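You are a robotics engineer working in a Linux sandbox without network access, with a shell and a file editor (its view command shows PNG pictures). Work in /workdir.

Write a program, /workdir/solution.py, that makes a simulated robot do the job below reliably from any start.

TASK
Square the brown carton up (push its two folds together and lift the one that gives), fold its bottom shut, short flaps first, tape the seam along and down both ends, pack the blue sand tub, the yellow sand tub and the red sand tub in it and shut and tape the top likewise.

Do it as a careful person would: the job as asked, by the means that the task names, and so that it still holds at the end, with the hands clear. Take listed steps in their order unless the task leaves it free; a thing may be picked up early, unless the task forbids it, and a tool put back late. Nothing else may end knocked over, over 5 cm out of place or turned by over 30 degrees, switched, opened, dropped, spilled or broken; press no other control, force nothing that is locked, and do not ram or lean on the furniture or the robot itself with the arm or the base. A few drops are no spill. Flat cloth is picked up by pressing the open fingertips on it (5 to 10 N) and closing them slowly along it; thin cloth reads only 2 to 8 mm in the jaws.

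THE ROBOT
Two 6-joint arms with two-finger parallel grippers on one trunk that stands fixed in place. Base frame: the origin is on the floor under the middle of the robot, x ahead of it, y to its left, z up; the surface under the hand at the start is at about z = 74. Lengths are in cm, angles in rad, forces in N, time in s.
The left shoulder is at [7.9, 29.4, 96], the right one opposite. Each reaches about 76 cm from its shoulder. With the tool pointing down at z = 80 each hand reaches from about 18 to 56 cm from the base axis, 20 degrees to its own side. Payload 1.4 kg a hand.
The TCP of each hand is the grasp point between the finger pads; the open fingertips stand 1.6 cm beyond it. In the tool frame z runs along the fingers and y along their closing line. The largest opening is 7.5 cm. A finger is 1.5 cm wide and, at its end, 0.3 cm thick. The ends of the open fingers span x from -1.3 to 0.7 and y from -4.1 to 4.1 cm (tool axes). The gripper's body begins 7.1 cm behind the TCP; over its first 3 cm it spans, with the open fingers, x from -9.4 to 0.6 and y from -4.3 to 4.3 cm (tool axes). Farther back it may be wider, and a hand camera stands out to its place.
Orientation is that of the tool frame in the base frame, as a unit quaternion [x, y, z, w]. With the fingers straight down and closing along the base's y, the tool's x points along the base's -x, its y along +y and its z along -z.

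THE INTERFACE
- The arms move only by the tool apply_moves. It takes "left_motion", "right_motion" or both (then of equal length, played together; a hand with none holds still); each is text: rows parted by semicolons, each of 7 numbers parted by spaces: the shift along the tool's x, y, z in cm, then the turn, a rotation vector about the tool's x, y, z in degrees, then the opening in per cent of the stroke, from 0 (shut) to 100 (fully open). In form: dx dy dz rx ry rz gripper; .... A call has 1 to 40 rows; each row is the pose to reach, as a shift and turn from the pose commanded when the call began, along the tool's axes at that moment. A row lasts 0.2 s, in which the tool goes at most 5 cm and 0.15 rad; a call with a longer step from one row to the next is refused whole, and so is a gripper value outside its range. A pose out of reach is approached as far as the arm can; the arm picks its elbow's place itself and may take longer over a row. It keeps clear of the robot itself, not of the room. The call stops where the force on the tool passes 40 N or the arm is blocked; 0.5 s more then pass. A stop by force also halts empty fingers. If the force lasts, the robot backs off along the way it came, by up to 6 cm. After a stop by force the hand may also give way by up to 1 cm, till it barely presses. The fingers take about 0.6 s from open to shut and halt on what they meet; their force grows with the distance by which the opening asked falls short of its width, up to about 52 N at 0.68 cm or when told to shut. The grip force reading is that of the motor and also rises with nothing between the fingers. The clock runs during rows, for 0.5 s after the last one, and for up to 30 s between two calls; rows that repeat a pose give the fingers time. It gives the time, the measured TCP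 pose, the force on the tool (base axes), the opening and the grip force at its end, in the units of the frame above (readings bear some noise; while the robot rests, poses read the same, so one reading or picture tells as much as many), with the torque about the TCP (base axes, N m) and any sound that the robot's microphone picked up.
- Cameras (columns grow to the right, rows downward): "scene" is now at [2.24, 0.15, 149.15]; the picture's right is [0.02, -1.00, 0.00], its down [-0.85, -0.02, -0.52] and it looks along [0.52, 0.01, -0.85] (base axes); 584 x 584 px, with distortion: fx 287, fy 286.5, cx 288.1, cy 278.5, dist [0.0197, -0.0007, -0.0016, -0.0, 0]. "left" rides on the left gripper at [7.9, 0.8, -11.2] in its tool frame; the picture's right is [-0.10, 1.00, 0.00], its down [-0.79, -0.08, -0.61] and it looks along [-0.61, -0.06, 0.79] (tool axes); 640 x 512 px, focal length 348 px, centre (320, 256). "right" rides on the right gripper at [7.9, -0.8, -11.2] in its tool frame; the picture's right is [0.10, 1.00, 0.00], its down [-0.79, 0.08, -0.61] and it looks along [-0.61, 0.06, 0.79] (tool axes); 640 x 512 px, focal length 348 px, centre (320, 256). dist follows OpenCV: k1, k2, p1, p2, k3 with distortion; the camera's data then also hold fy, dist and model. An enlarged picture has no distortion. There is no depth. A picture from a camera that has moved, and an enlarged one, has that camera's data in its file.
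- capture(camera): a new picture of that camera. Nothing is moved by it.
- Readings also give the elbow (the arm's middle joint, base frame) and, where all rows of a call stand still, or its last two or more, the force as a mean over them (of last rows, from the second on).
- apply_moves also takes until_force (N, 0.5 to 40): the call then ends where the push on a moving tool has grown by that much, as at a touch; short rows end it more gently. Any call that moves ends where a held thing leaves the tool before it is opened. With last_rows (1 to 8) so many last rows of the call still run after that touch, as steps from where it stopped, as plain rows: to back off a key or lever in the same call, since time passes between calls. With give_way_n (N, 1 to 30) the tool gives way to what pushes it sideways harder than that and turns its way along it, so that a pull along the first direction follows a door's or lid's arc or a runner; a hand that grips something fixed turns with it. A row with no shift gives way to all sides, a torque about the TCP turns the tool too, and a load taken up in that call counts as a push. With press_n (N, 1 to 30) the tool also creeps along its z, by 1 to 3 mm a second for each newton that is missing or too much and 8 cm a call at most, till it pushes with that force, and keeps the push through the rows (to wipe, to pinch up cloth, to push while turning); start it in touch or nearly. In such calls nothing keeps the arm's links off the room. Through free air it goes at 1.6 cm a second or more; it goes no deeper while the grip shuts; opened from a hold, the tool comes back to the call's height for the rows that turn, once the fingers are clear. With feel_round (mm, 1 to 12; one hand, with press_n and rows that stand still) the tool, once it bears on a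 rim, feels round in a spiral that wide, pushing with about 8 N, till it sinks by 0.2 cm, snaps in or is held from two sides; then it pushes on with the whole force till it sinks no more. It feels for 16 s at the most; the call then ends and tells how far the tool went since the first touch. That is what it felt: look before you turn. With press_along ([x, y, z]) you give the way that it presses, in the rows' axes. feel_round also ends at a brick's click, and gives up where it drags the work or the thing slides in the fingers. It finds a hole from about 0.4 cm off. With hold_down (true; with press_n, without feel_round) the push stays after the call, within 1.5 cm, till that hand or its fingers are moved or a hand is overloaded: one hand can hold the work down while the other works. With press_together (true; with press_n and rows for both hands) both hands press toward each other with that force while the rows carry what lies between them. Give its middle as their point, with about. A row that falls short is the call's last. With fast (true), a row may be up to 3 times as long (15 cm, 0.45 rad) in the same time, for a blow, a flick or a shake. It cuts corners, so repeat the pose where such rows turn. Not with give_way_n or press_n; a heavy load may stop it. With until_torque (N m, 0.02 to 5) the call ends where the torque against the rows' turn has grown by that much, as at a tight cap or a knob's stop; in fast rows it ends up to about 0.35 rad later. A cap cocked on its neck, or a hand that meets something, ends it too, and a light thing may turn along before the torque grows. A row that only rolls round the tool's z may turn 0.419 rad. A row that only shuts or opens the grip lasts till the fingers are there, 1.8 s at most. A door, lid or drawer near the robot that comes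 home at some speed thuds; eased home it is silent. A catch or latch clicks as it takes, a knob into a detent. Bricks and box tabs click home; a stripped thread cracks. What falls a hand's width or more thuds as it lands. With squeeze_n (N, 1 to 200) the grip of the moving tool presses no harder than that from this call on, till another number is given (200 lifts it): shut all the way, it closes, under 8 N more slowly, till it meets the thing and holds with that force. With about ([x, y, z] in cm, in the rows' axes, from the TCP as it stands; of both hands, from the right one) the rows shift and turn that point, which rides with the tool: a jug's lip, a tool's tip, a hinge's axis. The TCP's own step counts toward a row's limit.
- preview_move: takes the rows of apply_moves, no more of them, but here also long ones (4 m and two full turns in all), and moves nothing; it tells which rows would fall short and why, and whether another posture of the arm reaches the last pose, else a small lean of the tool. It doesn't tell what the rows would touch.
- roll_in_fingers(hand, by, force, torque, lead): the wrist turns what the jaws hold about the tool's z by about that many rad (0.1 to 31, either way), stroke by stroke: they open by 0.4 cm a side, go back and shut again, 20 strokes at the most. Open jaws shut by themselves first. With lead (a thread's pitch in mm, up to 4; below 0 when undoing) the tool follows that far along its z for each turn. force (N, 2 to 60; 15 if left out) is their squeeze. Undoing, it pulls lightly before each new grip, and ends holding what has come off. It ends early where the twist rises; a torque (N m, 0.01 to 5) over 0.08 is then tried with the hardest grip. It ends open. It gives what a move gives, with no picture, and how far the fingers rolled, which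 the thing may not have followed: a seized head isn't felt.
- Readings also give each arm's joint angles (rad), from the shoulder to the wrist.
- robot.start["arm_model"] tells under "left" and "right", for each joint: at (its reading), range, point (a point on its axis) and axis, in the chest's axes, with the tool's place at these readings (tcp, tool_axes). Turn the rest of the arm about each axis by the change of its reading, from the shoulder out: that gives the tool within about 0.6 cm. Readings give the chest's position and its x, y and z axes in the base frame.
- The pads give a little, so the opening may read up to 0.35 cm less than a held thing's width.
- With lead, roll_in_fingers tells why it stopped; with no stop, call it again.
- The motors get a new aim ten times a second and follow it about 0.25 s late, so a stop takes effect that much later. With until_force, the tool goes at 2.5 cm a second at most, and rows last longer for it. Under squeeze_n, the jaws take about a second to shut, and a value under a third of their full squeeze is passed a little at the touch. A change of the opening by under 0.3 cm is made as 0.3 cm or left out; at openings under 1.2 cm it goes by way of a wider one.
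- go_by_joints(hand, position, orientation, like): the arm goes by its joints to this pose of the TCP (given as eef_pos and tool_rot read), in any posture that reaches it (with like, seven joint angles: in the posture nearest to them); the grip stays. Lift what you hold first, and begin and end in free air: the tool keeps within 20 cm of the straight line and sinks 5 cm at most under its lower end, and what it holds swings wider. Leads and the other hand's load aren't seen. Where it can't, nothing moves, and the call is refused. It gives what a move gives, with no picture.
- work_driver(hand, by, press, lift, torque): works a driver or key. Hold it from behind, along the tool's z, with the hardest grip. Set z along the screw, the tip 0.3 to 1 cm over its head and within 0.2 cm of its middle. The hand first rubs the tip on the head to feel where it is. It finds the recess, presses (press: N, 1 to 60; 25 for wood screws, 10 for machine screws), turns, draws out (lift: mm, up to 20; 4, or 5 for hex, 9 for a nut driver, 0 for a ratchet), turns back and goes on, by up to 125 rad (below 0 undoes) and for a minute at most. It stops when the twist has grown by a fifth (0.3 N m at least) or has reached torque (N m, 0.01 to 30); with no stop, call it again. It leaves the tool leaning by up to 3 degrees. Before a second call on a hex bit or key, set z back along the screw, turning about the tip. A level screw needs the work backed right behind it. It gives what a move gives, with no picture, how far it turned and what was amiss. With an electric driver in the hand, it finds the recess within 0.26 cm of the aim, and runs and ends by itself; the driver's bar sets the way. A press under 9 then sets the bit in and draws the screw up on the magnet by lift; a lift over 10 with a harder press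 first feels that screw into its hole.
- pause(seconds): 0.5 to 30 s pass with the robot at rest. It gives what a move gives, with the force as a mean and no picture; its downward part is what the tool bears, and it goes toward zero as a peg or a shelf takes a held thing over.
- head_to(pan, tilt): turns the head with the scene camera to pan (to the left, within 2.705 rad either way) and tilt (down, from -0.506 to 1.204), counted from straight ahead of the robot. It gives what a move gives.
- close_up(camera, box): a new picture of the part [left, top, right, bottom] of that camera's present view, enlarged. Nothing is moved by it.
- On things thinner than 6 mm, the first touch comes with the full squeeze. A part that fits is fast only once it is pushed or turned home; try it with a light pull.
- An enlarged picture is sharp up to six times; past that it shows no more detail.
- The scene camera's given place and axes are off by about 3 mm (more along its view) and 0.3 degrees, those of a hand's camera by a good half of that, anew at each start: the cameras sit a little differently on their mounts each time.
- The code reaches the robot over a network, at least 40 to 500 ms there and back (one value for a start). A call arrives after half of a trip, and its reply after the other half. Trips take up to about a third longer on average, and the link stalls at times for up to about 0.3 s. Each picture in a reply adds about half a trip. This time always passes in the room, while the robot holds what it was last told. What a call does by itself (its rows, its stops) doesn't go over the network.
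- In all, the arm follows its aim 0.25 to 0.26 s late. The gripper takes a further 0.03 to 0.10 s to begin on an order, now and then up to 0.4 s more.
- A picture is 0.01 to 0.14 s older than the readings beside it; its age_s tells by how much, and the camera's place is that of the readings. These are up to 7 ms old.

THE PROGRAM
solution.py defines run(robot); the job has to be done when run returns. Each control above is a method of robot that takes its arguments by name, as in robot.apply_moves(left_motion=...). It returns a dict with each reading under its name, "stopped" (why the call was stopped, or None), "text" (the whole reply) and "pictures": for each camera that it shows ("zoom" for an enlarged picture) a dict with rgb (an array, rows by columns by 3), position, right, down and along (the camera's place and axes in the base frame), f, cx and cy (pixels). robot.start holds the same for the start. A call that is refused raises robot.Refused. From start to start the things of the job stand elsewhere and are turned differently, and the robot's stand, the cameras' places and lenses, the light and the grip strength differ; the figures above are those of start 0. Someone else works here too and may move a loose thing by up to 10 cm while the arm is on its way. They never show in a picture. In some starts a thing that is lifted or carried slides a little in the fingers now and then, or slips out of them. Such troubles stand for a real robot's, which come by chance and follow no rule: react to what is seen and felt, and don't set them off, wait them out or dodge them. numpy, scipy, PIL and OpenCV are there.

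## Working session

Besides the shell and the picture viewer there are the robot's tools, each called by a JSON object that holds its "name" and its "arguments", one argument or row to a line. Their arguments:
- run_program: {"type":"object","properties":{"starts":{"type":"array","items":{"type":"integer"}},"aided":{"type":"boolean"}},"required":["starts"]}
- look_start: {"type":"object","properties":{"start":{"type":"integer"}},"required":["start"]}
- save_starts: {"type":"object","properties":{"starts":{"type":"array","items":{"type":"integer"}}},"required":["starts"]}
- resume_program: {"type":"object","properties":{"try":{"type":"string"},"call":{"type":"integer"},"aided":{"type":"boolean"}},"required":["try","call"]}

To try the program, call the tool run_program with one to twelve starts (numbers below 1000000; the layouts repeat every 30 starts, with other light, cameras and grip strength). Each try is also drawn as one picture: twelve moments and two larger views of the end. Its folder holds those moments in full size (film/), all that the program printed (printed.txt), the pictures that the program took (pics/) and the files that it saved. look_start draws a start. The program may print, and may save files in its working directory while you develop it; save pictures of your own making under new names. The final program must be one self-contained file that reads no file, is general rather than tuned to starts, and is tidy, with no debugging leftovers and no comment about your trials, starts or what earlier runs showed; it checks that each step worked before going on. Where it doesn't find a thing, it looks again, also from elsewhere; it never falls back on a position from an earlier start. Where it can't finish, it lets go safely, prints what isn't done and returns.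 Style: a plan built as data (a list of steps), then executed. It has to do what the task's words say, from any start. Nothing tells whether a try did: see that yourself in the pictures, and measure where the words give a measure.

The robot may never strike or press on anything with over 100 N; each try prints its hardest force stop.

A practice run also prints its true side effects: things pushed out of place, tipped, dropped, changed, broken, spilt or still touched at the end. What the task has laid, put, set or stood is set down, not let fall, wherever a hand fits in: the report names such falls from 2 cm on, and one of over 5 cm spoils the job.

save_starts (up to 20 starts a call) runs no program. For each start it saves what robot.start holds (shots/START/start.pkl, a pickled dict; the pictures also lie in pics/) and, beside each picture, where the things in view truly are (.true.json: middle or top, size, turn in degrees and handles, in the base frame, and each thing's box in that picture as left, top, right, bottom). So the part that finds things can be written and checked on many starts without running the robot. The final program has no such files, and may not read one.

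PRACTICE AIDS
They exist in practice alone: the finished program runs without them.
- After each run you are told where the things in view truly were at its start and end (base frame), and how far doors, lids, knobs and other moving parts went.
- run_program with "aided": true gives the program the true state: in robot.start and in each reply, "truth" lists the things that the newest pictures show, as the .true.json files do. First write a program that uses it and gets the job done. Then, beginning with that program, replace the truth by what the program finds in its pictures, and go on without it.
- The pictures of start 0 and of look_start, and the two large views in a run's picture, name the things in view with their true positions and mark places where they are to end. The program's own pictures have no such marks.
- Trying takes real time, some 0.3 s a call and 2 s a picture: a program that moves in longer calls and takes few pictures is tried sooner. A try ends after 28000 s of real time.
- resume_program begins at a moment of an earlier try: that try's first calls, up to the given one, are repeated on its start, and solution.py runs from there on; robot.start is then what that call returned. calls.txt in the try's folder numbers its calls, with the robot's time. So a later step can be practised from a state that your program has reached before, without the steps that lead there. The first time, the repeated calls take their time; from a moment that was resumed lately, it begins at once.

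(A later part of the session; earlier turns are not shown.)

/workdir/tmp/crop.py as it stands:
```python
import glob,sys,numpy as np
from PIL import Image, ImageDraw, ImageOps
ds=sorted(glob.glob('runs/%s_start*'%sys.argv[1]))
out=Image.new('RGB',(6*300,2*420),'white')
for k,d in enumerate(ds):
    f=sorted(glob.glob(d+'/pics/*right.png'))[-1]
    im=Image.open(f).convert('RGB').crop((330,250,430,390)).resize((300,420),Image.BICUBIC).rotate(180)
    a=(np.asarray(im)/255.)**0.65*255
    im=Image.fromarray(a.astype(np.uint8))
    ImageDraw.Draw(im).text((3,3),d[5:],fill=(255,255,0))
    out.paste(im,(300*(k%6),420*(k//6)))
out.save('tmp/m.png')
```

{"name": "run_program", "arguments": {
  "starts": [227,224,203,174,179,201,202,205,206,207,208,210]
}}

```text
start 227: the program ran to its end; ended at 1294 s after 618 calls; force stops 0; side effects: none; picture: runs/129_start227/film.png
truly, at the start (base frame, cm): blue sand tub middle [49.8, 7.0, 76.5], turned -88.0 degrees; brown carton inside top [49.9, -22.3, 81.8], turned -105.0 degrees; yellow sand tub middle [55.7, -0.9, 76.5], turned -51.0 degrees; red sand tub middle [58.8, 8.5, 76.5], turned -81.0 degrees; brown carton front bottom flap middle [45.7, -21.2, 74.2], turned to 0.0 degrees (shut 90.0, open 0.0); brown carton left bottom flap middle [47.0, -17.9, 74.8], turned to 0.0 degrees (shut 90.0, open 0.0); brown carton back bottom flap middle [41.7, -35.6, 75.1], turned to 0.0 degrees (shut 90.0, open 0.0); brown carton left wall middle [55.2, -20.1, 74.8], turned to 2.0 degrees (shut 90.0, open 0.0); brown carton back wall middle [50.3, -38.0, 75.1], turned to 178.0 degrees (shut 90.0, open 0.0); folded yellow t-shirt middle [56.8, 30.8, 77.1], turned -89.0 degrees; brown carton left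 top flap middle [63.3, -22.3, 74.8], turned to 0.0 degrees (shut 90.0, open 0.0); brown carton front top flap middle [62.8, -25.8, 74.2], turned to 0.0 degrees (shut 90.0, open 0.0); folded yellow t-shirt middle [57.9, 30.1, 75.0], turned -91.0 degrees; brown carton back top flap middle [58.9, -40.3, 75.1], turned to 0.0 degrees (shut 90.0, open 0.0); order tray middle [55.2, 4.0, 74.6], turned -69.0 degrees
truly, at the end (base frame, cm): brown carton middle [56.3, -19.5, 79.2], turned -49.0 degrees; red sand tub middle [54.7, -30.3, 76.8], turned -161.0 degrees; brown carton back wall middle [44.9, -29.8, 79.2], turned to 91.0 degrees (shut 90.0, open 0.0); brown carton back top flap middle [47.8, -27.2, 84.3], turned to 90.2 degrees (shut 90.0, open 0.0); folded yellow t-shirt middle [56.8, 30.8, 77.1], turned -89.0 degrees; brown carton left top flap middle [45.8, -19.0, 83.9], turned to 89.9 degrees (shut 90.0, open 0.0); brown carton right top flap middle [55.4, -30.2, 83.9], turned to 89.9 degrees (shut 90.0, open 0.0); brown carton back bottom flap middle [47.8, -27.2, 74.2], turned to 90.0 degrees (shut 90.0, open 0.0); folded yellow t-shirt middle [57.9, 30.1, 75.0], turned -91.0 degrees; brown carton left wall middle [43.3, -16.2, 79.2], turned to 89.0 degrees (shut 90.0, open 0.0)
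truly, parts that move: brown carton front bottom flap turns from 90 (shut) to 0 (open) degrees: 0 at the start, -35 to 90.2 on the way, 90 at the end; brown carton left bottom flap turns from 90 (shut) to 0 (open) degrees: 0 at the start, 0 to 138.2 on the way, 89.7 at the end; brown carton back bottom flap turns from 90 (shut) to 0 (open) degrees: 0 at the start, -20.4 to 90.3 on the way, 90 at the end; brown carton left wall turns from 90 (shut) to 0 (open) degrees: 2 at the start, 2 to 135 on the way, 89 at the end; brown carton back wall turns from 90 (shut) to 0 (open) degrees: 178 at the start, 45 to 178 on the way, 91 at the end; brown carton left top flap turns from 90 (shut) to 0 (open) degrees: 0 at the start, 0 to 119.3 on the way, 89.9 at the end; brown carton front top flap turns from 90 (shut) to 0 (open) degrees: 0 at the start, -25.4 to 90.3 on the way, 90.2 at the end; brown carton back top flap turns from 90 (shut) to 0 (open) degrees: 0 at the start, -34.3 to 90.3 on the way, 90.2 at the end
The carton is packed and taped.

start 224: the program ran to its end; ended at 1212 s after 603 calls; force stops 0; side effects: none; picture: runs/129_start224/film.png
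truly, at the start (base frame, cm): brown carton middle [51.5, -26.0, 74.2], turned -90.0 degrees; blue sand tub middle [49.5, 3.7, 76.5], turned -109.0 degrees; brown carton inside top [47.0, -26.0, 81.8], turned -90.0 degrees; yellow sand tub middle [52.3, -5.7, 76.5], turned -71.0 degrees; red sand tub middle [58.5, 2.0, 76.5], turned -102.0 degrees; brown carton left bottom flap middle [43.0, -22.5, 74.8], turned to 0.0 degrees (shut 90.0, open 0.0); brown carton front bottom flap middle [42.6, -26.0, 74.2], turned to 0.0 degrees (shut 90.0, open 0.0); brown carton back bottom flap middle [42.6, -41.0, 75.1], turned to 0.0 degrees (shut 90.0, open 0.0); brown carton left wall middle [51.5, -22.5, 74.8], turned to 2.0 degrees (shut 90.0, open 0.0); folded yellow t-shirt middle [51.8, 25.8, 77.1], turned -89.0 degrees; brown carton back wall middle [51.5, -41.0, 75.1], turned to 178.0 degrees (shut 90.0, open 0.0); folded yellow t-shirt middle [52.9, 25.1, 75.0], turned -91.0 degrees; brown carton left top flap middle [60.0, -22.5, 74.8], turned to 0.0 degrees (shut 90.0, open 0.0); brown carton front top flap middle [60.4, -26.0, 74.2], turned to 0.0 degrees (shut 90.0, open 0.0); order tray middle [53.5, -1.0, 74.6], turned -90.0 degrees; brown carton back top flap middle [60.4, -41.0, 75.1], turned to 0.0 degrees (shut 90.0, open 0.0)
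truly, at the end (base frame, cm): brown carton middle [53.4, -21.1, 79.2], turned -49.0 degrees; blue sand tub middle [47.7, -25.8, 76.4], turned -94.0 degrees; yellow sand tub middle [42.8, -21.8, 76.8], turned 42.0 degrees; red sand tub middle [51.8, -32.0, 76.8], turned -169.0 degrees; brown carton back wall middle [42.1, -31.5, 79.2], turned to 91.2 degrees (shut 90.0, open 0.0); brown carton back top flap middle [45.0, -29.0, 84.3], turned to 90.2 degrees (shut 90.0, open 0.0); brown carton left top flap middle [43.0, -20.7, 83.9], turned to 89.9 degrees (shut 90.0, open 0.0); brown carton right top flap middle [52.6, -31.9, 83.9], turned to 89.9 degrees (shut 90.0, open 0.0); folded yellow t-shirt middle [51.8, 25.8, 77.1], turned -89.0 degrees; brown carton back bottom flap middle [45.0, -29.0, 74.2], turned to 90.0 degrees (shut 90.0, open 0.0); folded yellow t-shirt middle [52.9, 25.1, 75.0], turned -91.0 degrees; brown carton left wall middle [40.4, -17.9, 79.2], turned to 88.8 degrees (shut 90.0, open 0.0); brown carton front top flap middle [50.6, -23.6, 84.3], turned to 90.3 degrees (shut 90.0, open 0.0); brown carton right wall middle [55.2, -34.7, 79.2], turned to 88.8 degrees (shut 90.0, open 0.0)
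truly, parts that move: brown carton left bottom flap turns from 90 (shut) to 0 (open) degrees: 0 at the start, 0 to 144.6 on the way, 89.7 at the end; brown carton front bottom flap turns from 90 (shut) to 0 (open) degrees: 0 at the start, -34.7 to 90.3 on the way, 90 at the end; brown carton back bottom flap turns from 90 (shut) to 0 (open) degrees: 0 at the start, -19.2 to 90.3 on the way, 90 at the end; brown carton left wall turns from 90 (shut) to 0 (open) degrees: 2 at the start, 2 to 135 on the way, 88.8 at the end; brown carton back wall turns from 90 (shut) to 0 (open) degrees: 178 at the start, 45 to 178 on the way, 91.2 at the end; brown carton left top flap turns from 90 (shut) to 0 (open) degrees: 0 at the start, 0 to 127.4 on the way, 89.9 at the end; brown carton front top flap turns from 90 (shut) to 0 (open) degrees: 0 at the start, -22.9 to 90.3 on the way, 90.3 at the end; brown carton back top flap turns from 90 (shut) to 0 (open) degrees: 0 at the start, -34 to 90.3 on the way, 90.2 at the end
The carton is packed and taped.

start 203: the program ran to its end; ended at 1360 s after 626 calls; force stops 0; side effects: none; picture: runs/129_start203/film.png
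truly, at the start (base frame, cm): brown carton middle [41.4, -25.7, 74.2], turned -85.0 degrees; blue sand tub middle [49.1, 4.8, 76.5], turned -113.0 degrees; brown carton inside top [36.9, -26.0, 81.8], turned -85.0 degrees; yellow sand tub middle [51.3, -4.8, 76.5], turned -75.0 degrees; red sand tub middle [58.0, 2.5, 76.5], turned -106.0 degrees; brown carton front bottom flap middle [32.5, -26.4, 74.2], turned to 0.0 degrees (shut 90.0, open 0.0); brown carton left bottom flap middle [32.6, -22.9, 74.8], turned to 0.0 degrees (shut 90.0, open 0.0); brown carton left wall middle [41.0, -22.2, 74.8], turned to 2.0 degrees (shut 90.0, open 0.0); brown carton back bottom flap middle [33.8, -41.4, 75.1], turned to 0.0 degrees (shut 90.0, open 0.0); brown carton back wall middle [42.7, -40.6, 75.1], turned to 178.0 degrees (shut 90.0, open 0.0); brown carton left top flap middle [49.5, -21.4, 74.8], turned to 0.0 degrees (shut 90.0, open 0.0); brown carton front top flap middle [50.2, -24.9, 74.2], turned to 0.0 degrees (shut 90.0, open 0.0); brown carton back top flap middle [51.5, -39.8, 75.1], turned to 0.0 degrees (shut 90.0, open 0.0); folded yellow t-shirt middle [46.8, 25.8, 77.1], turned -89.0 degrees; folded yellow t-shirt middle [47.9, 25.1, 75.0], turned -91.0 degrees; order tray middle [52.8, -0.2, 74.6], turned -94.0 degrees
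truly, at the end (base frame, cm): brown carton middle [53.2, -20.3, 79.2], turned -49.0 degrees; blue sand tub middle [47.9, -24.8, 76.4], turned -133.0 degrees; yellow sand tub middle [42.7, -20.8, 76.8], turned 85.0 degrees; red sand tub middle [50.9, -30.7, 76.8], turned -170.0 degrees; brown carton back wall middle [41.8, -30.5, 79.2], turned to 91.2 degrees (shut 90.0, open 0.0); brown carton back top flap middle [44.7, -28.1, 84.3], turned to 90.2 degrees (shut 90.0, open 0.0); folded yellow t-shirt middle [46.8, 25.8, 77.1], turned -89.0 degrees; folded yellow t-shirt middle [47.9, 25.1, 75.0], turned -91.0 degrees; brown carton right top flap middle [52.2, -31.1, 83.9], turned to 89.9 degrees (shut 90.0, open 0.0); brown carton left top flap middle [42.8, -19.8, 83.9], turned to 89.9 degrees (shut 90.0, open 0.0); brown carton back bottom flap middle [44.7, -28.1, 74.2], turned to 90.0 degrees (shut 90.0, open 0.0); brown carton right wall middle [54.8, -33.9, 79.2], turned to 88.8 degrees (shut 90.0, open 0.0); brown carton front top flap middle [50.3, -22.8, 84.3], turned to 90.2 degrees (shut 90.0, open 0.0); brown carton left wall middle [40.2, -16.9, 79.2], turned to 88.8 degrees (shut 90.0, open 0.0); red tape gun middle [50.8, -66.9, 76.9], turned -7.0 degrees
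truly, parts that move: brown carton front bottom flap turns from 90 (shut) to 0 (open) degrees: 0 at the start, -34.8 to 90.3 on the way, 89.9 at the end; brown carton left bottom flap turns from 90 (shut) to 0 (open) degrees: 0 at the start, 0 to 144.4 on the way, 89.7 at the end; brown carton left wall turns from 90 (shut) to 0 (open) degrees: 2 at the start, 2 to 135 on the way, 88.8 at the end; brown carton back bottom flap turns from 90 (shut) to 0 (open) degrees: 0 at the start, -21.7 to 90.3 on the way, 90 at the end; brown carton back wall turns from 90 (shut) to 0 (open) degrees: 178 at the start, 45 to 178 on the way, 91.2 at the end; brown carton left top flap turns from 90 (shut) to 0 (open) degrees: 0 at the start, 0 to 125.5 on the way, 89.9 at the end; brown carton front top flap turns from 90 (shut) to 0 (open) degrees: 0 at the start, -22.5 to 90.3 on the way, 90.2 at the end; brown carton back top flap turns from 90 (shut) to 0 (open) degrees: 0 at the start, -34.4 to 90.3 on the way, 90.2 at the end
Trouble with "pack the blue tub": a move was stopped: stopped in row 7 (left hand): the held thing left the tool; the commanded pose is now the measured one.
The carton is packed and taped.

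start 174: the program ran to its end; ended at 1333 s after 638 calls; force stops 0; side effects: none; picture: runs/129_start174/film.png
truly, at the start (base frame, cm): blue sand tub middle [49.1, 12.9, 76.5], turned -103.0 degrees; brown carton inside top [44.1, -16.6, 81.8], turned -94.0 degrees; yellow sand tub middle [52.9, 3.9, 76.5], turned -65.0 degrees; red sand tub middle [58.3, 12.2, 76.5], turned -96.0 degrees; brown carton front bottom flap middle [39.7, -16.3, 74.2], turned to 0.0 degrees (shut 90.0, open 0.0); brown carton left bottom flap middle [40.3, -12.8, 74.8], turned to 0.0 degrees (shut 90.0, open 0.0); brown carton back bottom flap middle [38.6, -31.2, 75.1], turned to 0.0 degrees (shut 90.0, open 0.0); brown carton left wall middle [48.8, -13.4, 74.8], turned to 2.0 degrees (shut 90.0, open 0.0); brown carton back wall middle [47.5, -31.9, 75.1], turned to 178.0 degrees (shut 90.0, open 0.0); brown carton left top flap middle [57.3, -14.0, 74.8], turned to 0.0 degrees (shut 90.0, open 0.0); brown carton front top flap middle [57.4, -17.5, 74.2], turned to 0.0 degrees (shut 90.0, open 0.0); brown carton back top flap middle [56.4, -32.5, 75.1], turned to 0.0 degrees (shut 90.0, open 0.0); folded yellow t-shirt middle [51.8, 35.8, 77.1], turned -89.0 degrees; folded yellow t-shirt middle [52.9, 35.1, 75.0], turned -91.0 degrees; order tray middle [53.6, 8.7, 74.6], turned -84.0 degrees
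truly, at the end (base frame, cm): red sand tub middle [50.9, -26.9, 76.8], turned -122.0 degrees; brown carton back wall middle [41.4, -26.4, 79.2], turned to 91.1 degrees (shut 90.0, open 0.0); folded yellow t-shirt middle [51.8, 35.8, 77.1], turned -89.0 degrees; brown carton back top flap middle [44.3, -23.9, 84.3], turned to 90.2 degrees (shut 90.0, open 0.0); folded yellow t-shirt middle [52.9, 35.1, 75.0], turned -91.0 degrees; brown carton right top flap middle [51.9, -27.0, 83.9], turned to 89.9 degrees (shut 90.0, open 0.0); brown carton back bottom flap middle [44.3, -23.9, 74.2], turned to 90.0 degrees (shut 90.0, open 0.0); brown carton left top flap middle [42.5, -15.7, 83.9], turned to 89.9 degrees (shut 90.0, open 0.0); brown carton right wall middle [54.4, -29.9, 79.2], turned to 88.9 degrees (shut 90.0, open 0.0)
truly, parts that move: brown carton front bottom flap turns from 90 (shut) to 0 (open) degrees: 0 at the start, -34.4 to 90.3 on the way, 89.9 at the end; brown carton left bottom flap turns from 90 (shut) to 0 (open) degrees: 0 at the start, 0 to 146.3 on the way, 89.7 at the end; brown carton back bottom flap turns from 90 (shut) to 0 (open) degrees: 0 at the start, -21.6 to 90.3 on the way, 90 at the end; brown carton left wall turns from 90 (shut) to 0 (open) degrees: 2 at the start, 2 to 135 on the way, 88.9 at the end; brown carton back wall turns from 90 (shut) to 0 (open) degrees: 178 at the start, 45 to 178 on the way, 91.1 at the end; brown carton left top flap turns from 90 (shut) to 0 (open) degrees: 0 at the start, 0 to 126.4 on the way, 89.9 at the end; brown carton front top flap turns from 90 (shut) to 0 (open) degrees: 0 at the start, -23.5 to 90.3 on the way, 90.2 at the end; brown carton back top flap turns from 90 (shut) to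 0 (open) degrees: 0 at the start, -33.9 to 90.3 on the way, 90.2 at the end
Trouble with "pack the yellow tub": a move was stopped: stopped in row 4 (right hand): the held thing left the tool; the commanded pose is now the measured one.
The carton is packed and taped.

start 179: the program ran to its end; ended at 1296 s after 608 calls; force stops 0; side effects: none; picture: runs/129_start179/film.png
truly, at the start (base frame, cm): brown carton middle [51.5, -16.0, 74.2], turned -90.0 degrees; blue sand tub middle [49.5, 13.7, 76.5], turned -109.0 degrees; brown carton inside top [47.0, -16.0, 81.8], turned -90.0 degrees; yellow sand tub middle [52.3, 4.3, 76.5], turned -71.0 degrees; red sand tub middle [58.5, 12.0, 76.5], turned -102.0 degrees; brown carton left bottom flap middle [43.0, -12.5, 74.8], turned to 0.0 degrees (shut 90.0, open 0.0); brown carton front bottom flap middle [42.6, -16.0, 74.2], turned to 0.0 degrees (shut 90.0, open 0.0); order tray middle [53.5, 9.0, 74.6], turned -90.0 degrees; brown carton left wall middle [51.5, -12.5, 74.8], turned to 2.0 degrees (shut 90.0, open 0.0); brown carton back bottom flap middle [42.6, -31.0, 75.1], turned to 0.0 degrees (shut 90.0, open 0.0); folded yellow t-shirt middle [51.8, 35.8, 77.1], turned -89.0 degrees; folded yellow t-shirt middle [52.9, 35.1, 75.0], turned -91.0 degrees; brown carton back wall middle [51.5, -31.0, 75.1], turned to 178.0 degrees (shut 90.0, open 0.0); brown carton left top flap middle [60.0, -12.5, 74.8], turned to 0.0 degrees (shut 90.0, open 0.0); brown carton front top flap middle [60.4, -16.0, 74.2], turned to 0.0 degrees (shut 90.0, open 0.0); brown carton back top flap middle [60.4, -31.0, 75.1], turned to 0.0 degrees (shut 90.0, open 0.0)
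truly, at the end (base frame, cm): brown carton middle [53.1, -16.7, 79.2], turned -50.0 degrees; red sand tub middle [51.1, -27.4, 76.8], turned -143.0 degrees; brown carton back wall middle [41.6, -26.9, 79.2], turned to 91.1 degrees (shut 90.0, open 0.0); folded yellow t-shirt middle [51.8, 35.8, 77.1], turned -89.0 degrees; brown carton back top flap middle [44.5, -24.4, 84.3], turned to 90.2 degrees (shut 90.0, open 0.0); folded yellow t-shirt middle [52.9, 35.1, 75.0], turned -91.0 degrees; brown carton right top flap middle [52.1, -27.5, 83.9], turned to 89.9 degrees (shut 90.0, open 0.0); brown carton back bottom flap middle [44.5, -24.4, 74.2], turned to 90.0 degrees (shut 90.0, open 0.0); brown carton left top flap middle [42.6, -16.1, 83.9], turned to 90.0 degrees (shut 90.0, open 0.0); brown carton right wall middle [54.6, -30.3, 79.2], turned to 88.9 degrees (shut 90.0, open 0.0)
truly, parts that move: brown carton left bottom flap turns from 90 (shut) to 0 (open) degrees: 0 at the start, 0 to 146.4 on the way, 89.7 at the end; brown carton front bottom flap turns from 90 (shut) to 0 (open) degrees: 0 at the start, -35 to 90.3 on the way, 89.9 at the end; brown carton left wall turns from 90 (shut) to 0 (open) degrees: 2 at the start, 2 to 135 on the way, 88.9 at the end; brown carton back bottom flap turns from 90 (shut) to 0 (open) degrees: 0 at the start, -19.5 to 90.3 on the way, 90 at the end; brown carton back wall turns from 90 (shut) to 0 (open) degrees: 178 at the start, 45 to 178 on the way, 91.1 at the end; brown carton left top flap turns from 90 (shut) to 0 (open) degrees: 0 at the start, 0 to 125.6 on the way, 90 at the end; brown carton front top flap turns from 90 (shut) to 0 (open) degrees: 0 at the start, -21.7 to 90.3 on the way, 90.3 at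 the end; brown carton back top flap turns from 90 (shut) to 0 (open) degrees: 0 at the start, -33.9 to 90.3 on the way, 90.2 at the end
The carton is packed and taped.

start 201: the program ran to its end; ended at 1370 s after 617 calls; force stops 0; side effects: none; picture: runs/129_start201/film.png
truly, at the start (base frame, cm): brown carton middle [47.1, -15.4, 74.2], turned -92.0 degrees; blue sand tub middle [47.1, 15.3, 76.5], turned -116.0 degrees; brown carton inside top [42.6, -15.2, 81.8], turned -92.0 degrees; yellow sand tub middle [48.7, 5.6, 76.5], turned -78.0 degrees; red sand tub middle [55.8, 12.6, 76.5], turned -109.0 degrees; order tray middle [50.5, 10.2, 74.6], turned -97.0 degrees; brown carton left bottom flap middle [38.7, -11.6, 74.8], turned to 0.0 degrees (shut 90.0, open 0.0); brown carton front bottom flap middle [38.2, -15.1, 74.2], turned to 0.0 degrees (shut 90.0, open 0.0); folded yellow t-shirt middle [51.8, 35.8, 77.1], turned -89.0 degrees; brown carton back bottom flap middle [37.8, -30.1, 75.1], turned to 0.0 degrees (shut 90.0, open 0.0); folded yellow t-shirt middle [52.9, 35.1, 75.0], turned -91.0 degrees; brown carton left wall middle [47.2, -11.9, 74.8], turned to 2.0 degrees (shut 90.0, open 0.0); brown carton back wall middle [46.6, -30.4, 75.1], turned to 178.0 degrees (shut 90.0, open 0.0); brown carton left top flap middle [55.7, -12.1, 74.8], turned to 0.0 degrees (shut 90.0, open 0.0); brown carton front top flap middle [56.0, -15.7, 74.2], turned to 0.0 degrees (shut 90.0, open 0.0); brown carton back top flap middle [55.5, -30.6, 75.1], turned to 0.0 degrees (shut 90.0, open 0.0)
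truly, at the end (base frame, cm): red sand tub middle [51.3, -26.6, 76.8], turned -149.0 degrees; brown carton back wall middle [41.8, -26.2, 79.2], turned to 91.1 degrees (shut 90.0, open 0.0); folded yellow t-shirt middle [51.8, 35.8, 77.1], turned -89.0 degrees; brown carton back top flap middle [44.7, -23.8, 84.3], turned to 90.2 degrees (shut 90.0, open 0.0); folded yellow t-shirt middle [52.9, 35.1, 75.0], turned -91.0 degrees; brown carton right top flap middle [52.3, -26.8, 83.9], turned to 89.9 degrees (shut 90.0, open 0.0); brown carton back bottom flap middle [44.7, -23.8, 74.2], turned to 90.0 degrees (shut 90.0, open 0.0); brown carton left top flap middle [42.8, -15.5, 83.9], turned to 89.9 degrees (shut 90.0, open 0.0); red tape gun middle [55.7, -54.5, 76.9], turned 1.0 degrees; brown carton right wall middle [54.8, -29.7, 79.2], turned to 88.9 degrees (shut 90.0, open 0.0)
truly, parts that move: brown carton left bottom flap turns from 90 (shut) to 0 (open) degrees: 0 at the start, 0 to 145.7 on the way, 89.7 at the end; brown carton front bottom flap turns from 90 (shut) to 0 (open) degrees: 0 at the start, -35 to 90.3 on the way, 89.9 at the end; brown carton back bottom flap turns from 90 (shut) to 0 (open) degrees: 0 at the start, -18.9 to 90.3 on the way, 90 at the end; brown carton left wall turns from 90 (shut) to 0 (open) degrees: 2 at the start, 2 to 135 on the way, 88.9 at the end; brown carton back wall turns from 90 (shut) to 0 (open) degrees: 178 at the start, 45 to 178 on the way, 91.1 at the end; brown carton left top flap turns from 90 (shut) to 0 (open) degrees: 0 at the start, 0 to 125.7 on the way, 89.9 at the end; brown carton front top flap turns from 90 (shut) to 0 (open) degrees: 0 at the start, -23 to 90.3 on the way, 90.2 at the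 end; brown carton back top flap turns from 90 (shut) to 0 (open) degrees: 0 at the start, -34 to 90.3 on the way, 90.2 at the end
The carton is packed and taped.

start 202: the program ran to its end; ended at 1488 s after 614 calls; force stops 0; side effects: none; picture: runs/129_start202/film.png
truly, at the start (base frame, cm): brown carton middle [47.8, -11.4, 74.2], turned -76.0 degrees; blue sand tub middle [46.9, 18.2, 76.5], turned -111.0 degrees; brown carton inside top [43.5, -12.4, 81.8], turned -76.0 degrees; yellow sand tub middle [49.4, 8.7, 76.5], turned -73.0 degrees; red sand tub middle [55.8, 16.2, 76.5], turned -104.0 degrees; brown carton left bottom flap middle [38.8, -9.9, 74.8], turned to 0.0 degrees (shut 90.0, open 0.0); brown carton front bottom flap middle [39.2, -13.5, 74.2], turned to 0.0 degrees (shut 90.0, open 0.0); brown carton left wall middle [47.0, -8.0, 74.8], turned to 2.0 degrees (shut 90.0, open 0.0); brown carton back bottom flap middle [42.7, -28.0, 75.1], turned to 0.0 degrees (shut 90.0, open 0.0); brown carton back wall middle [51.4, -25.9, 75.1], turned to 178.0 degrees (shut 90.0, open 0.0); brown carton left top flap middle [55.3, -6.0, 74.8], turned to 0.0 degrees (shut 90.0, open 0.0); brown carton front top flap middle [56.5, -9.3, 74.2], turned to 0.0 degrees (shut 90.0, open 0.0); folded yellow t-shirt middle [51.8, 40.8, 77.1], turned -89.0 degrees; folded yellow t-shirt middle [52.9, 40.1, 75.0], turned -91.0 degrees; brown carton back top flap middle [60.0, -23.8, 75.1], turned to 0.0 degrees (shut 90.0, open 0.0); order tray middle [50.7, 13.3, 74.6], turned -92.0 degrees
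truly, at the end (base frame, cm): red sand tub middle [50.9, -26.7, 76.8], turned -115.0 degrees; folded yellow t-shirt middle [51.8, 40.8, 77.1], turned -89.0 degrees; brown carton back wall middle [41.2, -26.4, 79.2], turned to 91.1 degrees (shut 90.0, open 0.0); brown carton back top flap middle [44.0, -23.9, 84.3], turned to 90.1 degrees (shut 90.0, open 0.0); folded yellow t-shirt middle [52.9, 40.1, 75.0], turned -91.0 degrees; brown carton right top flap middle [51.7, -26.8, 83.9], turned to 89.9 degrees (shut 90.0, open 0.0); brown carton back bottom flap middle [44.0, -23.9, 74.2], turned to 90.0 degrees (shut 90.0, open 0.0); brown carton left top flap middle [42.0, -15.7, 83.9], turned to 89.9 degrees (shut 90.0, open 0.0); red tape gun middle [55.1, -50.7, 76.9], turned -14.0 degrees; brown carton right wall middle [54.2, -29.6, 79.2], turned to 88.9 degrees (shut 90.0, open 0.0); tea towel middle [52.7, -68.9, 76.1], its own corners [[41.5, -69.5, 74.1], [50.6, -73.7, 74.1], [65.5, -71.2, 74.1], [51.2, -71.6, 79.9]], 20% lying open
truly, parts that move: brown carton left bottom flap turns from 90 (shut) to 0 (open) degrees: 0 at the start, 0 to 145.1 on the way, 89.7 at the end; brown carton front bottom flap turns from 90 (shut) to 0 (open) degrees: 0 at the start, -35 to 90.3 on the way, 89.9 at the end; brown carton left wall turns from 90 (shut) to 0 (open) degrees: 2 at the start, 2 to 135 on the way, 88.9 at the end; brown carton back bottom flap turns from 90 (shut) to 0 (open) degrees: 0 at the start, -18.9 to 90.3 on the way, 90 at the end; brown carton back wall turns from 90 (shut) to 0 (open) degrees: 178 at the start, 45 to 178 on the way, 91.1 at the end; brown carton left top flap turns from 90 (shut) to 0 (open) degrees: 0 at the start, 0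 to 124.7 on the way, 89.9 at the end; brown carton front top flap turns from 90 (shut) to 0 (open) degrees: 0 at the start, -22.8 to 90.3 on the way, 90.2 at the end; brown carton back top flap turns from 90 (shut) to 0 (open) degrees: 0 at the start, -33.7 to 90.2 on the way, 90.1 at the end
The carton is packed and taped.

start 205: the program ran to its end; ended at 1216 s after 617 calls; force stops 0; side effects: none; picture: runs/129_start205/film.png
truly, at the start (base frame, cm): brown carton middle [46.5, -6.0, 74.2], turned -90.0 degrees; blue sand tub middle [44.5, 23.7, 76.5], turned -109.0 degrees; brown carton inside top [42.0, -6.0, 81.8], turned -90.0 degrees; yellow sand tub middle [47.3, 14.3, 76.5], turned -71.0 degrees; red sand tub middle [53.5, 22.0, 76.5], turned -102.0 degrees; order tray middle [48.5, 19.0, 74.6], turned -90.0 degrees; brown carton left bottom flap middle [38.0, -2.5, 74.8], turned to 0.0 degrees (shut 90.0, open 0.0); brown carton front bottom flap middle [37.6, -6.0, 74.2], turned to 0.0 degrees (shut 90.0, open 0.0); brown carton back bottom flap middle [37.6, -21.0, 75.1], turned to 0.0 degrees (shut 90.0, open 0.0); folded yellow t-shirt middle [46.8, 45.8, 77.1], turned -89.0 degrees; brown carton left wall middle [46.5, -2.5, 74.8], turned to 2.0 degrees (shut 90.0, open 0.0); folded yellow t-shirt middle [47.9, 45.1, 75.0], turned -91.0 degrees; brown carton back wall middle [46.5, -21.0, 75.1], turned to 178.0 degrees (shut 90.0, open 0.0); brown carton left top flap middle [55.0, -2.5, 74.8], turned to 0.0 degrees (shut 90.0, open 0.0); brown carton front top flap middle [55.4, -6.0, 74.2], turned to 0.0 degrees (shut 90.0, open 0.0); brown carton back top flap middle [55.4, -21.0, 75.1], turned to 0.0 degrees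 (shut 90.0, open 0.0)
truly, at the end (base frame, cm): red sand tub middle [51.5, -22.3, 76.8], turned -139.0 degrees; folded yellow t-shirt middle [46.8, 45.8, 77.1], turned -89.0 degrees; folded yellow t-shirt middle [47.9, 45.1, 75.0], turned -91.0 degrees; tea towel middle [47.5, -63.9, 75.8], its own corners [[36.3, -64.6, 74.1], [45.6, -68.7, 74.1], [60.6, -66.1, 74.1], [46.2, -66.5, 79.6]], 20% lying open; brown carton back wall middle [41.8, -21.9, 79.2], turned to 91.2 degrees (shut 90.0, open 0.0); red tape gun middle [50.7, -43.9, 76.9], turned 5.0 degrees; brown carton back top flap middle [44.7, -19.4, 84.3], turned to 90.2 degrees (shut 90.0, open 0.0); order tray middle [48.5, 19.0, 74.6], turned -90.0 degrees; brown carton right top flap middle [52.3, -22.4, 83.9], turned to 89.9 degrees (shut 90.0, open 0.0)
truly, parts that move: brown carton left bottom flap turns from 90 (shut) to 0 (open) degrees: 0 at the start, 0 to 145.4 on the way, 89.7 at the end; brown carton front bottom flap turns from 90 (shut) to 0 (open) degrees: 0 at the start, -35 to 90.1 on the way, 89.9 at the end; brown carton back bottom flap turns from 90 (shut) to 0 (open) degrees: 0 at the start, -19.3 to 90.3 on the way, 90 at the end; brown carton left wall turns from 90 (shut) to 0 (open) degrees: 2 at the start, 2 to 135 on the way, 88.8 at the end; brown carton back wall turns from 90 (shut) to 0 (open) degrees: 178 at the start, 45 to 178 on the way, 91.2 at the end; brown carton left top flap turns from 90 (shut) to 0 (open) degrees: 0 at the start, 0 to 123.3 on the way, 89.9 at the end; brown carton front top flap turns from 90 (shut) to 0 (open) degrees: 0 at the start, -22.8 to 90.3 on the way, 90.2 at the end; brown carton back top flap turns from 90 (shut) to 0 (open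) degrees: 0 at the start, -34 to 90.3 on the way, 90.2 at the end
The carton is packed and taped.

start 206: the program ran to its end; ended at 1236 s after 616 calls; force stops 0; side effects: none; picture: runs/129_start206/film.png
truly, at the start (base frame, cm): brown carton middle [48.4, -17.9, 74.2], turned -90.0 degrees; blue sand tub middle [50.8, 14.2, 76.5], turned -122.0 degrees; brown carton inside top [44.0, -17.9, 81.8], turned -90.0 degrees; yellow sand tub middle [51.3, 4.4, 76.5], turned -84.0 degrees; red sand tub middle [59.1, 10.5, 76.5], turned -115.0 degrees; brown carton left bottom flap middle [39.9, -14.4, 74.8], turned to 0.0 degrees (shut 90.0, open 0.0); brown carton front bottom flap middle [39.6, -17.9, 74.2], turned to 0.0 degrees (shut 90.0, open 0.0); brown carton back bottom flap middle [39.6, -32.9, 75.1], turned to 0.0 degrees (shut 90.0, open 0.0); brown carton left wall middle [48.4, -14.4, 74.8], turned to 2.0 degrees (shut 90.0, open 0.0); order tray middle [53.6, 8.7, 74.6], turned -103.0 degrees; brown carton back wall middle [48.5, -32.9, 75.1], turned to 178.0 degrees (shut 90.0, open 0.0); folded yellow t-shirt middle [51.8, 35.8, 77.1], turned -89.0 degrees; brown carton left top flap middle [56.9, -14.4, 74.8], turned to 0.0 degrees (shut 90.0, open 0.0); brown carton front top flap middle [57.3, -17.9, 74.2], turned to 0.0 degrees (shut 90.0, open 0.0); folded yellow t-shirt middle [52.9, 35.1, 75.0], turned -91.0 degrees; brown carton back top flap middle [57.3, -32.9, 75.1], turned to 0.0 degrees (shut 90.0, open 0.0)
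truly, at the end (base frame, cm): brown carton middle [53.3, -16.6, 79.2], turned -50.0 degrees; red sand tub middle [51.1, -27.1, 76.8], turned -154.0 degrees; brown carton back wall middle [41.7, -26.7, 79.2], turned to 91.1 degrees (shut 90.0, open 0.0); folded yellow t-shirt middle [51.8, 35.8, 77.1], turned -89.0 degrees; brown carton back top flap middle [44.6, -24.2, 84.3], turned to 90.2 degrees (shut 90.0, open 0.0); folded yellow t-shirt middle [52.9, 35.1, 75.0], turned -91.0 degrees; brown carton right top flap middle [52.2, -27.3, 83.9], turned to 89.9 degrees (shut 90.0, open 0.0); brown carton back bottom flap middle [44.6, -24.2, 74.2], turned to 90.0 degrees (shut 90.0, open 0.0); brown carton left top flap middle [42.8, -16.0, 83.9], turned to 89.9 degrees (shut 90.0, open 0.0); brown carton right wall middle [54.7, -30.2, 79.2], turned to 88.9 degrees (shut 90.0, open 0.0)
truly, parts that move: brown carton left bottom flap turns from 90 (shut) to 0 (open) degrees: 0 at the start, 0 to 145.6 on the way, 89.7 at the end; brown carton front bottom flap turns from 90 (shut) to 0 (open) degrees: 0 at the start, -34.9 to 90.3 on the way, 90 at the end; brown carton back bottom flap turns from 90 (shut) to 0 (open) degrees: 0 at the start, -19.5 to 90.3 on the way, 90 at the end; brown carton left wall turns from 90 (shut) to 0 (open) degrees: 2 at the start, 2 to 135 on the way, 88.9 at the end; brown carton back wall turns from 90 (shut) to 0 (open) degrees: 178 at the start, 45 to 178 on the way, 91.1 at the end; brown carton left top flap turns from 90 (shut) to 0 (open) degrees: 0 at the start, 0 to 124.7 on the way, 89.9 at the end; brown carton front top flap turns from 90 (shut) to 0 (open) degrees: 0 at the start, -22.9 to 90.3 on the way, 90.2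 at the end; brown carton back top flap turns from 90 (shut) to 0 (open) degrees: 0 at the start, -34.1 to 90.3 on the way, 90.2 at the end
The carton is packed and taped.

start 207: the program ran to its end; ended at 1202 s after 605 calls; force stops 0; side effects: none; picture: runs/129_start207/film.png
truly, at the start (base frame, cm): brown carton middle [51.5, -7.3, 74.2], turned -89.0 degrees; blue sand tub middle [50.7, 25.7, 76.5], turned -129.0 degrees; brown carton inside top [47.0, -7.4, 81.8], turned -89.0 degrees; yellow sand tub middle [50.0, 15.9, 76.5], turned -92.0 degrees; red sand tub middle [58.5, 21.0, 76.5], turned -123.0 degrees; order tray middle [52.8, 19.9, 74.6], turned -111.0 degrees; brown carton left bottom flap middle [42.9, -4.0, 74.8], turned to 0.0 degrees (shut 90.0, open 0.0); brown carton front bottom flap middle [42.6, -7.5, 74.2], turned to 0.0 degrees (shut 90.0, open 0.0); brown carton back bottom flap middle [42.9, -22.5, 75.1], turned to 0.0 degrees (shut 90.0, open 0.0); folded yellow t-shirt middle [51.8, 45.8, 77.1], turned -89.0 degrees; brown carton right bottom flap middle [43.4, -26.0, 74.4], turned to -0.0 degrees (shut 90.0, open 0.0); brown carton left wall middle [51.4, -3.8, 74.8], turned to 2.0 degrees (shut 90.0, open 0.0); folded yellow t-shirt middle [52.9, 45.1, 75.0], turned -91.0 degrees; brown carton back wall middle [51.8, -22.3, 75.1], turned to 178.0 degrees (shut 90.0, open 0.0); brown carton left top flap middle [59.9, -3.6, 74.8], turned to 0.0 degrees (shut 90.0, open 0.0); brown carton front top flap middle [60.3, -7.1, 74.2], turned to 0.0 degrees (shut 90.0, open 0.0)
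truly, at the end (base frame, cm): brown carton middle [53.4, -11.5, 79.2], turned -51.0 degrees; red sand tub middle [51.3, -22.2, 76.8], turned -158.0 degrees; folded yellow t-shirt middle [51.8, 45.8, 77.1], turned -89.0 degrees; folded yellow t-shirt middle [52.9, 45.1, 75.0], turned -91.0 degrees; brown carton back wall middle [41.6, -21.4, 79.2], turned to 91.1 degrees (shut 90.0, open 0.0); brown carton back top flap middle [44.6, -19.0, 84.3], turned to 90.1 degrees (shut 90.0, open 0.0); tea towel middle [52.6, -63.9, 75.9], its own corners [[41.3, -64.6, 74.1], [50.6, -68.7, 74.1], [65.6, -66.2, 74.1], [51.7, -66.5, 79.7]], 20% lying open; order tray middle [52.8, 19.9, 74.6], turned -111.0 degrees; brown carton right top flap middle [52.1, -22.2, 83.9], turned to 89.9 degrees (shut 90.0, open 0.0)
truly, parts that move: brown carton left bottom flap turns from 90 (shut) to 0 (open) degrees: 0 at the start, 0 to 145.1 on the way, 89.7 at the end; brown carton front bottom flap turns from 90 (shut) to 0 (open) degrees: 0 at the start, -34.8 to 90.3 on the way, 89.9 at the end; brown carton back bottom flap turns from 90 (shut) to 0 (open) degrees: 0 at the start, -18.8 to 90.3 on the way, 90 at the end; brown carton right bottom flap turns from 90 (shut) to 0 (open) degrees: -0 at the start, -0 to 150.9 on the way, 89.7 at the end; brown carton left wall turns from 90 (shut) to 0 (open) degrees: 2 at the start, 2 to 135 on the way, 88.9 at the end; brown carton back wall turns from 90 (shut) to 0 (open) degrees: 178 at the start, 45 to 178 on the way, 91.1 at the end; brown carton left top flap turns from 90 (shut) to 0 (open) degrees: 0 at the start, 0 to 122.8 on the way, 89.9 at the end; brown carton front top flap turns from 90 (shut) to 0 (open) degrees: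 0 at the start, -22.9 to 90.3 on the way, 90.2 at the end
The carton is packed and taped.

start 208: the program ran to its end; ended at 1231 s after 605 calls; force stops 0; side effects: none; picture: runs/129_start208/film.png
truly, at the start (base frame, cm): brown carton middle [51.5, -16.0, 74.2], turned -90.0 degrees; blue sand tub middle [49.5, 13.7, 76.5], turned -109.0 degrees; brown carton inside top [47.0, -16.0, 81.8], turned -90.0 degrees; yellow sand tub middle [52.3, 4.3, 76.5], turned -71.0 degrees; red sand tub middle [58.5, 12.0, 76.5], turned -102.0 degrees; brown carton left bottom flap middle [43.0, -12.5, 74.8], turned to 0.0 degrees (shut 90.0, open 0.0); brown carton front bottom flap middle [42.6, -16.0, 74.2], turned to 0.0 degrees (shut 90.0, open 0.0); brown carton back bottom flap middle [42.6, -31.0, 75.1], turned to 0.0 degrees (shut 90.0, open 0.0); brown carton left wall middle [51.5, -12.5, 74.8], turned to 2.0 degrees (shut 90.0, open 0.0); folded yellow t-shirt middle [51.8, 35.8, 77.1], turned -89.0 degrees; brown carton back wall middle [51.5, -31.0, 75.1], turned to 178.0 degrees (shut 90.0, open 0.0); folded yellow t-shirt middle [52.9, 35.1, 75.0], turned -91.0 degrees; brown carton left top flap middle [60.0, -12.5, 74.8], turned to 0.0 degrees (shut 90.0, open 0.0); brown carton front top flap middle [60.4, -16.0, 74.2], turned to 0.0 degrees (shut 90.0, open 0.0); order tray middle [53.5, 9.0, 74.6], turned -90.0 degrees; brown carton back top flap middle [60.4, -31.0, 75.1], turned to 0.0 degrees (shut 90.0, open 0.0)
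truly, at the end (base frame, cm): brown carton middle [52.6, -16.6, 79.2], turned -48.0 degrees; red sand tub middle [51.4, -27.3, 76.8], turned -110.0 degrees; brown carton back wall middle [41.4, -27.1, 79.2], turned to 91.0 degrees (shut 90.0, open 0.0); folded yellow t-shirt middle [51.8, 35.8, 77.1], turned -89.0 degrees; brown carton back top flap middle [44.3, -24.6, 84.3], turned to 90.2 degrees (shut 90.0, open 0.0); folded yellow t-shirt middle [52.9, 35.1, 75.0], turned -91.0 degrees; brown carton right top flap middle [52.0, -27.3, 83.9], turned to 89.9 degrees (shut 90.0, open 0.0); brown carton left top flap middle [42.1, -16.4, 83.9], turned to 89.9 degrees (shut 90.0, open 0.0); brown carton back bottom flap middle [44.3, -24.6, 74.2], turned to 90.0 degrees (shut 90.0, open 0.0); brown carton right wall middle [54.6, -30.1, 79.2], turned to 89.0 degrees (shut 90.0, open 0.0); red tape gun middle [55.9, -53.8, 76.9], turned 5.0 degrees
truly, parts that move: brown carton left bottom flap turns from 90 (shut) to 0 (open) degrees: 0 at the start, 0 to 146.2 on the way, 89.7 at the end; brown carton front bottom flap turns from 90 (shut) to 0 (open) degrees: 0 at the start, -35.2 to 90.3 on the way, 89.9 at the end; brown carton back bottom flap turns from 90 (shut) to 0 (open) degrees: 0 at the start, -17.8 to 90.3 on the way, 90 at the end; brown carton left wall turns from 90 (shut) to 0 (open) degrees: 2 at the start, 2 to 135 on the way, 89 at the end; brown carton back wall turns from 90 (shut) to 0 (open) degrees: 178 at the start, 45 to 178 on the way, 91 at the end; brown carton left top flap turns from 90 (shut) to 0 (open) degrees: 0 at the start, 0 to 122.9 on the way, 89.9 at the end; brown carton front top flap turns from 90 (shut) to 0 (open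) degrees: 0 at the start, -23.9 to 90.2 on the way, 90.2 at the end; brown carton back top flap turns from 90 (shut) to 0 (open) degrees: 0 at the start, -34.2 to 90.3 on the way, 90.2 at the end
The carton is packed and taped.

start 210: the program ran to its end; ended at 1381 s after 617 calls; force stops 0; side effects: none; picture: runs/129_start210/film.png
truly, at the start (base frame, cm): brown carton middle [41.3, -13.9, 74.2], turned -98.0 degrees; blue sand tub middle [46.5, 21.0, 76.5], turned -107.0 degrees; brown carton inside top [36.9, -13.3, 81.8], turned -98.0 degrees; yellow sand tub middle [49.6, 11.7, 76.5], turned -69.0 degrees; red sand tub middle [55.6, 19.5, 76.5], turned -100.0 degrees; brown carton left bottom flap middle [33.4, -9.3, 74.8], turned to 0.0 degrees (shut 90.0, open 0.0); brown carton front bottom flap middle [32.5, -12.7, 74.2], turned to 0.0 degrees (shut 90.0, open 0.0); brown carton left wall middle [41.8, -10.5, 74.8], turned to 2.0 degrees (shut 90.0, open 0.0); brown carton back bottom flap middle [30.5, -27.6, 75.1], turned to 0.0 degrees (shut 90.0, open 0.0); order tray middle [50.7, 16.4, 74.6], turned -88.0 degrees; brown carton back wall middle [39.3, -28.8, 75.1], turned to 178.0 degrees (shut 90.0, open 0.0); brown carton left top flap middle [50.2, -11.6, 74.8], turned to 0.0 degrees (shut 90.0, open 0.0); brown carton front top flap middle [50.1, -15.1, 74.2], turned to 0.0 degrees (shut 90.0, open 0.0); brown carton back top flap middle [48.1, -30.0, 75.1], turned to 0.0 degrees (shut 90.0, open 0.0); folded yellow t-shirt middle [46.8, 40.8, 77.1], turned -89.0 degrees; folded yellow t-shirt middle [47.9, 40.1, 75.0], turned -91.0 degrees
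truly, at the end (base frame, cm): red sand tub middle [51.8, -27.1, 76.8], turned -178.0 degrees; folded yellow t-shirt middle [46.8, 40.8, 77.1], turned -89.0 degrees; folded yellow t-shirt middle [47.9, 40.1, 75.0], turned -91.0 degrees; brown carton back wall middle [41.9, -26.7, 79.2], turned to 91.1 degrees (shut 90.0, open 0.0); brown carton back top flap middle [44.7, -24.2, 84.3], turned to 90.2 degrees (shut 90.0, open 0.0); red tape gun middle [51.5, -51.4, 76.9], turned -8.0 degrees; tea towel middle [47.8, -68.9, 75.9], its own corners [[36.5, -69.5, 74.1], [45.6, -73.7, 74.1], [60.9, -71.2, 74.1], [47.3, -71.7, 80.1]], 20% lying open; brown carton right top flap middle [52.4, -27.2, 83.9], turned to 89.9 degrees (shut 90.0, open 0.0); brown carton left top flap middle [42.8, -16.0, 83.9], turned to 89.9 degrees (shut 90.0, open 0.0); brown carton right wall middle [54.9, -30.0, 79.2], turned to 88.9 degrees (shut 90.0, open 0.0); order tray middle [50.7, 16.4, 74.6], turned -88.0 degrees
truly, parts that move: brown carton left bottom flap turns from 90 (shut) to 0 (open) degrees: 0 at the start, 0 to 146 on the way, 89.7 at the end; brown carton front bottom flap turns from 90 (shut) to 0 (open) degrees: 0 at the start, -35.1 to 90.3 on the way, 89.9 at the end; brown carton left wall turns from 90 (shut) to 0 (open) degrees: 2 at the start, 2 to 135 on the way, 88.9 at the end; brown carton back bottom flap turns from 90 (shut) to 0 (open) degrees: 0 at the start, -20.1 to 90.3 on the way, 90 at the end; brown carton back wall turns from 90 (shut) to 0 (open) degrees: 178 at the start, 45 to 178 on the way, 91.1 at the end; brown carton left top flap turns from 90 (shut) to 0 (open) degrees: 0 at the start, 0 to 122.3 on the way, 89.9 at the end; brown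 carton front top flap turns from 90 (shut) to 0 (open) degrees: 0 at the start, -22.4 to 90.3 on the way, 90.2 at the end; brown carton back top flap turns from 90 (shut) to 0 (open) degrees: 0 at the start, -34.2 to 90.3 on the way, 90.2 at the end
The carton is packed and taped.
```

```bash
cd /workdir && cat dev/verify.py | head -40; ./py dev/verify.py 129; ./py tmp/crop.py 129; ls runs/129_start203
```

```text
# usage: ./py dev/verify.py 103  -> tmp/v.png : per start bottom tape | tubs | top tape
import json,sys,glob,numpy as np,cv2
from PIL import Image, ImageDraw
g={'__name__':'lib'}; exec(compile(open('/workdir/tmp/final_v1.py').read(),'s','exec'),g); globals().update(g)
rows=[]
for d in sorted(glob.glob('runs/%s_start*'%sys.argv[1])):
    Z_=[]
    for f in sorted(glob.glob(d+'/pics/*zoom.png')):
        j=json.load(open(f[:-4]+'.json')); v=View(dict(j,rgb=np.zeros((2,2,3))))
        W,H=Image.open(f).size
        for z in (84.5,91.7):
            p=v.on_level(np.array([W/2,H/2]),z); w=W/v.scale(p)
            if 31<w<33: Z_.append((f,z)); break
    low=[f for f,z in Z_ if z<90]; high=[f for f,z in Z_ if z>90]
    print(d,len(high),len(low))
    if not high or len(low)<2: continue
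    tiles=[Image.open(f).convert('RGB').resize((300,300)) for f in (high[-1],low[-2],low[-1])]
    im=Image.new('RGB',(900,300))
    for k,t in enumerate(tiles): im.paste(t,(300*k,0))
    ImageDraw.Draw(im).text((3,3),d[5:],fill=(255,0,0)); rows.append(im)
n=(len(rows)+1)//2
out=Image.new('RGB',(1810,300*n),'white')
for k,r in enumerate(rows): out.paste(r,(910*(k%2),300*(k//2)))
out.save('tmp/v.png')
runs/129_start174 3 7
runs/129_start179 3 6
runs/129_start201 3 6
runs/129_start202 3 6
runs/129_start203 3 7
runs/129_start205 3 6
runs/129_start206 3 6
runs/129_start207 3 6
runs/129_start208 3 6
runs/129_start210 3 6
runs/129_start224 3 6
runs/129_start227 3 6
calls.txt
film
film.png
pics
printed.txt
solution.py
```

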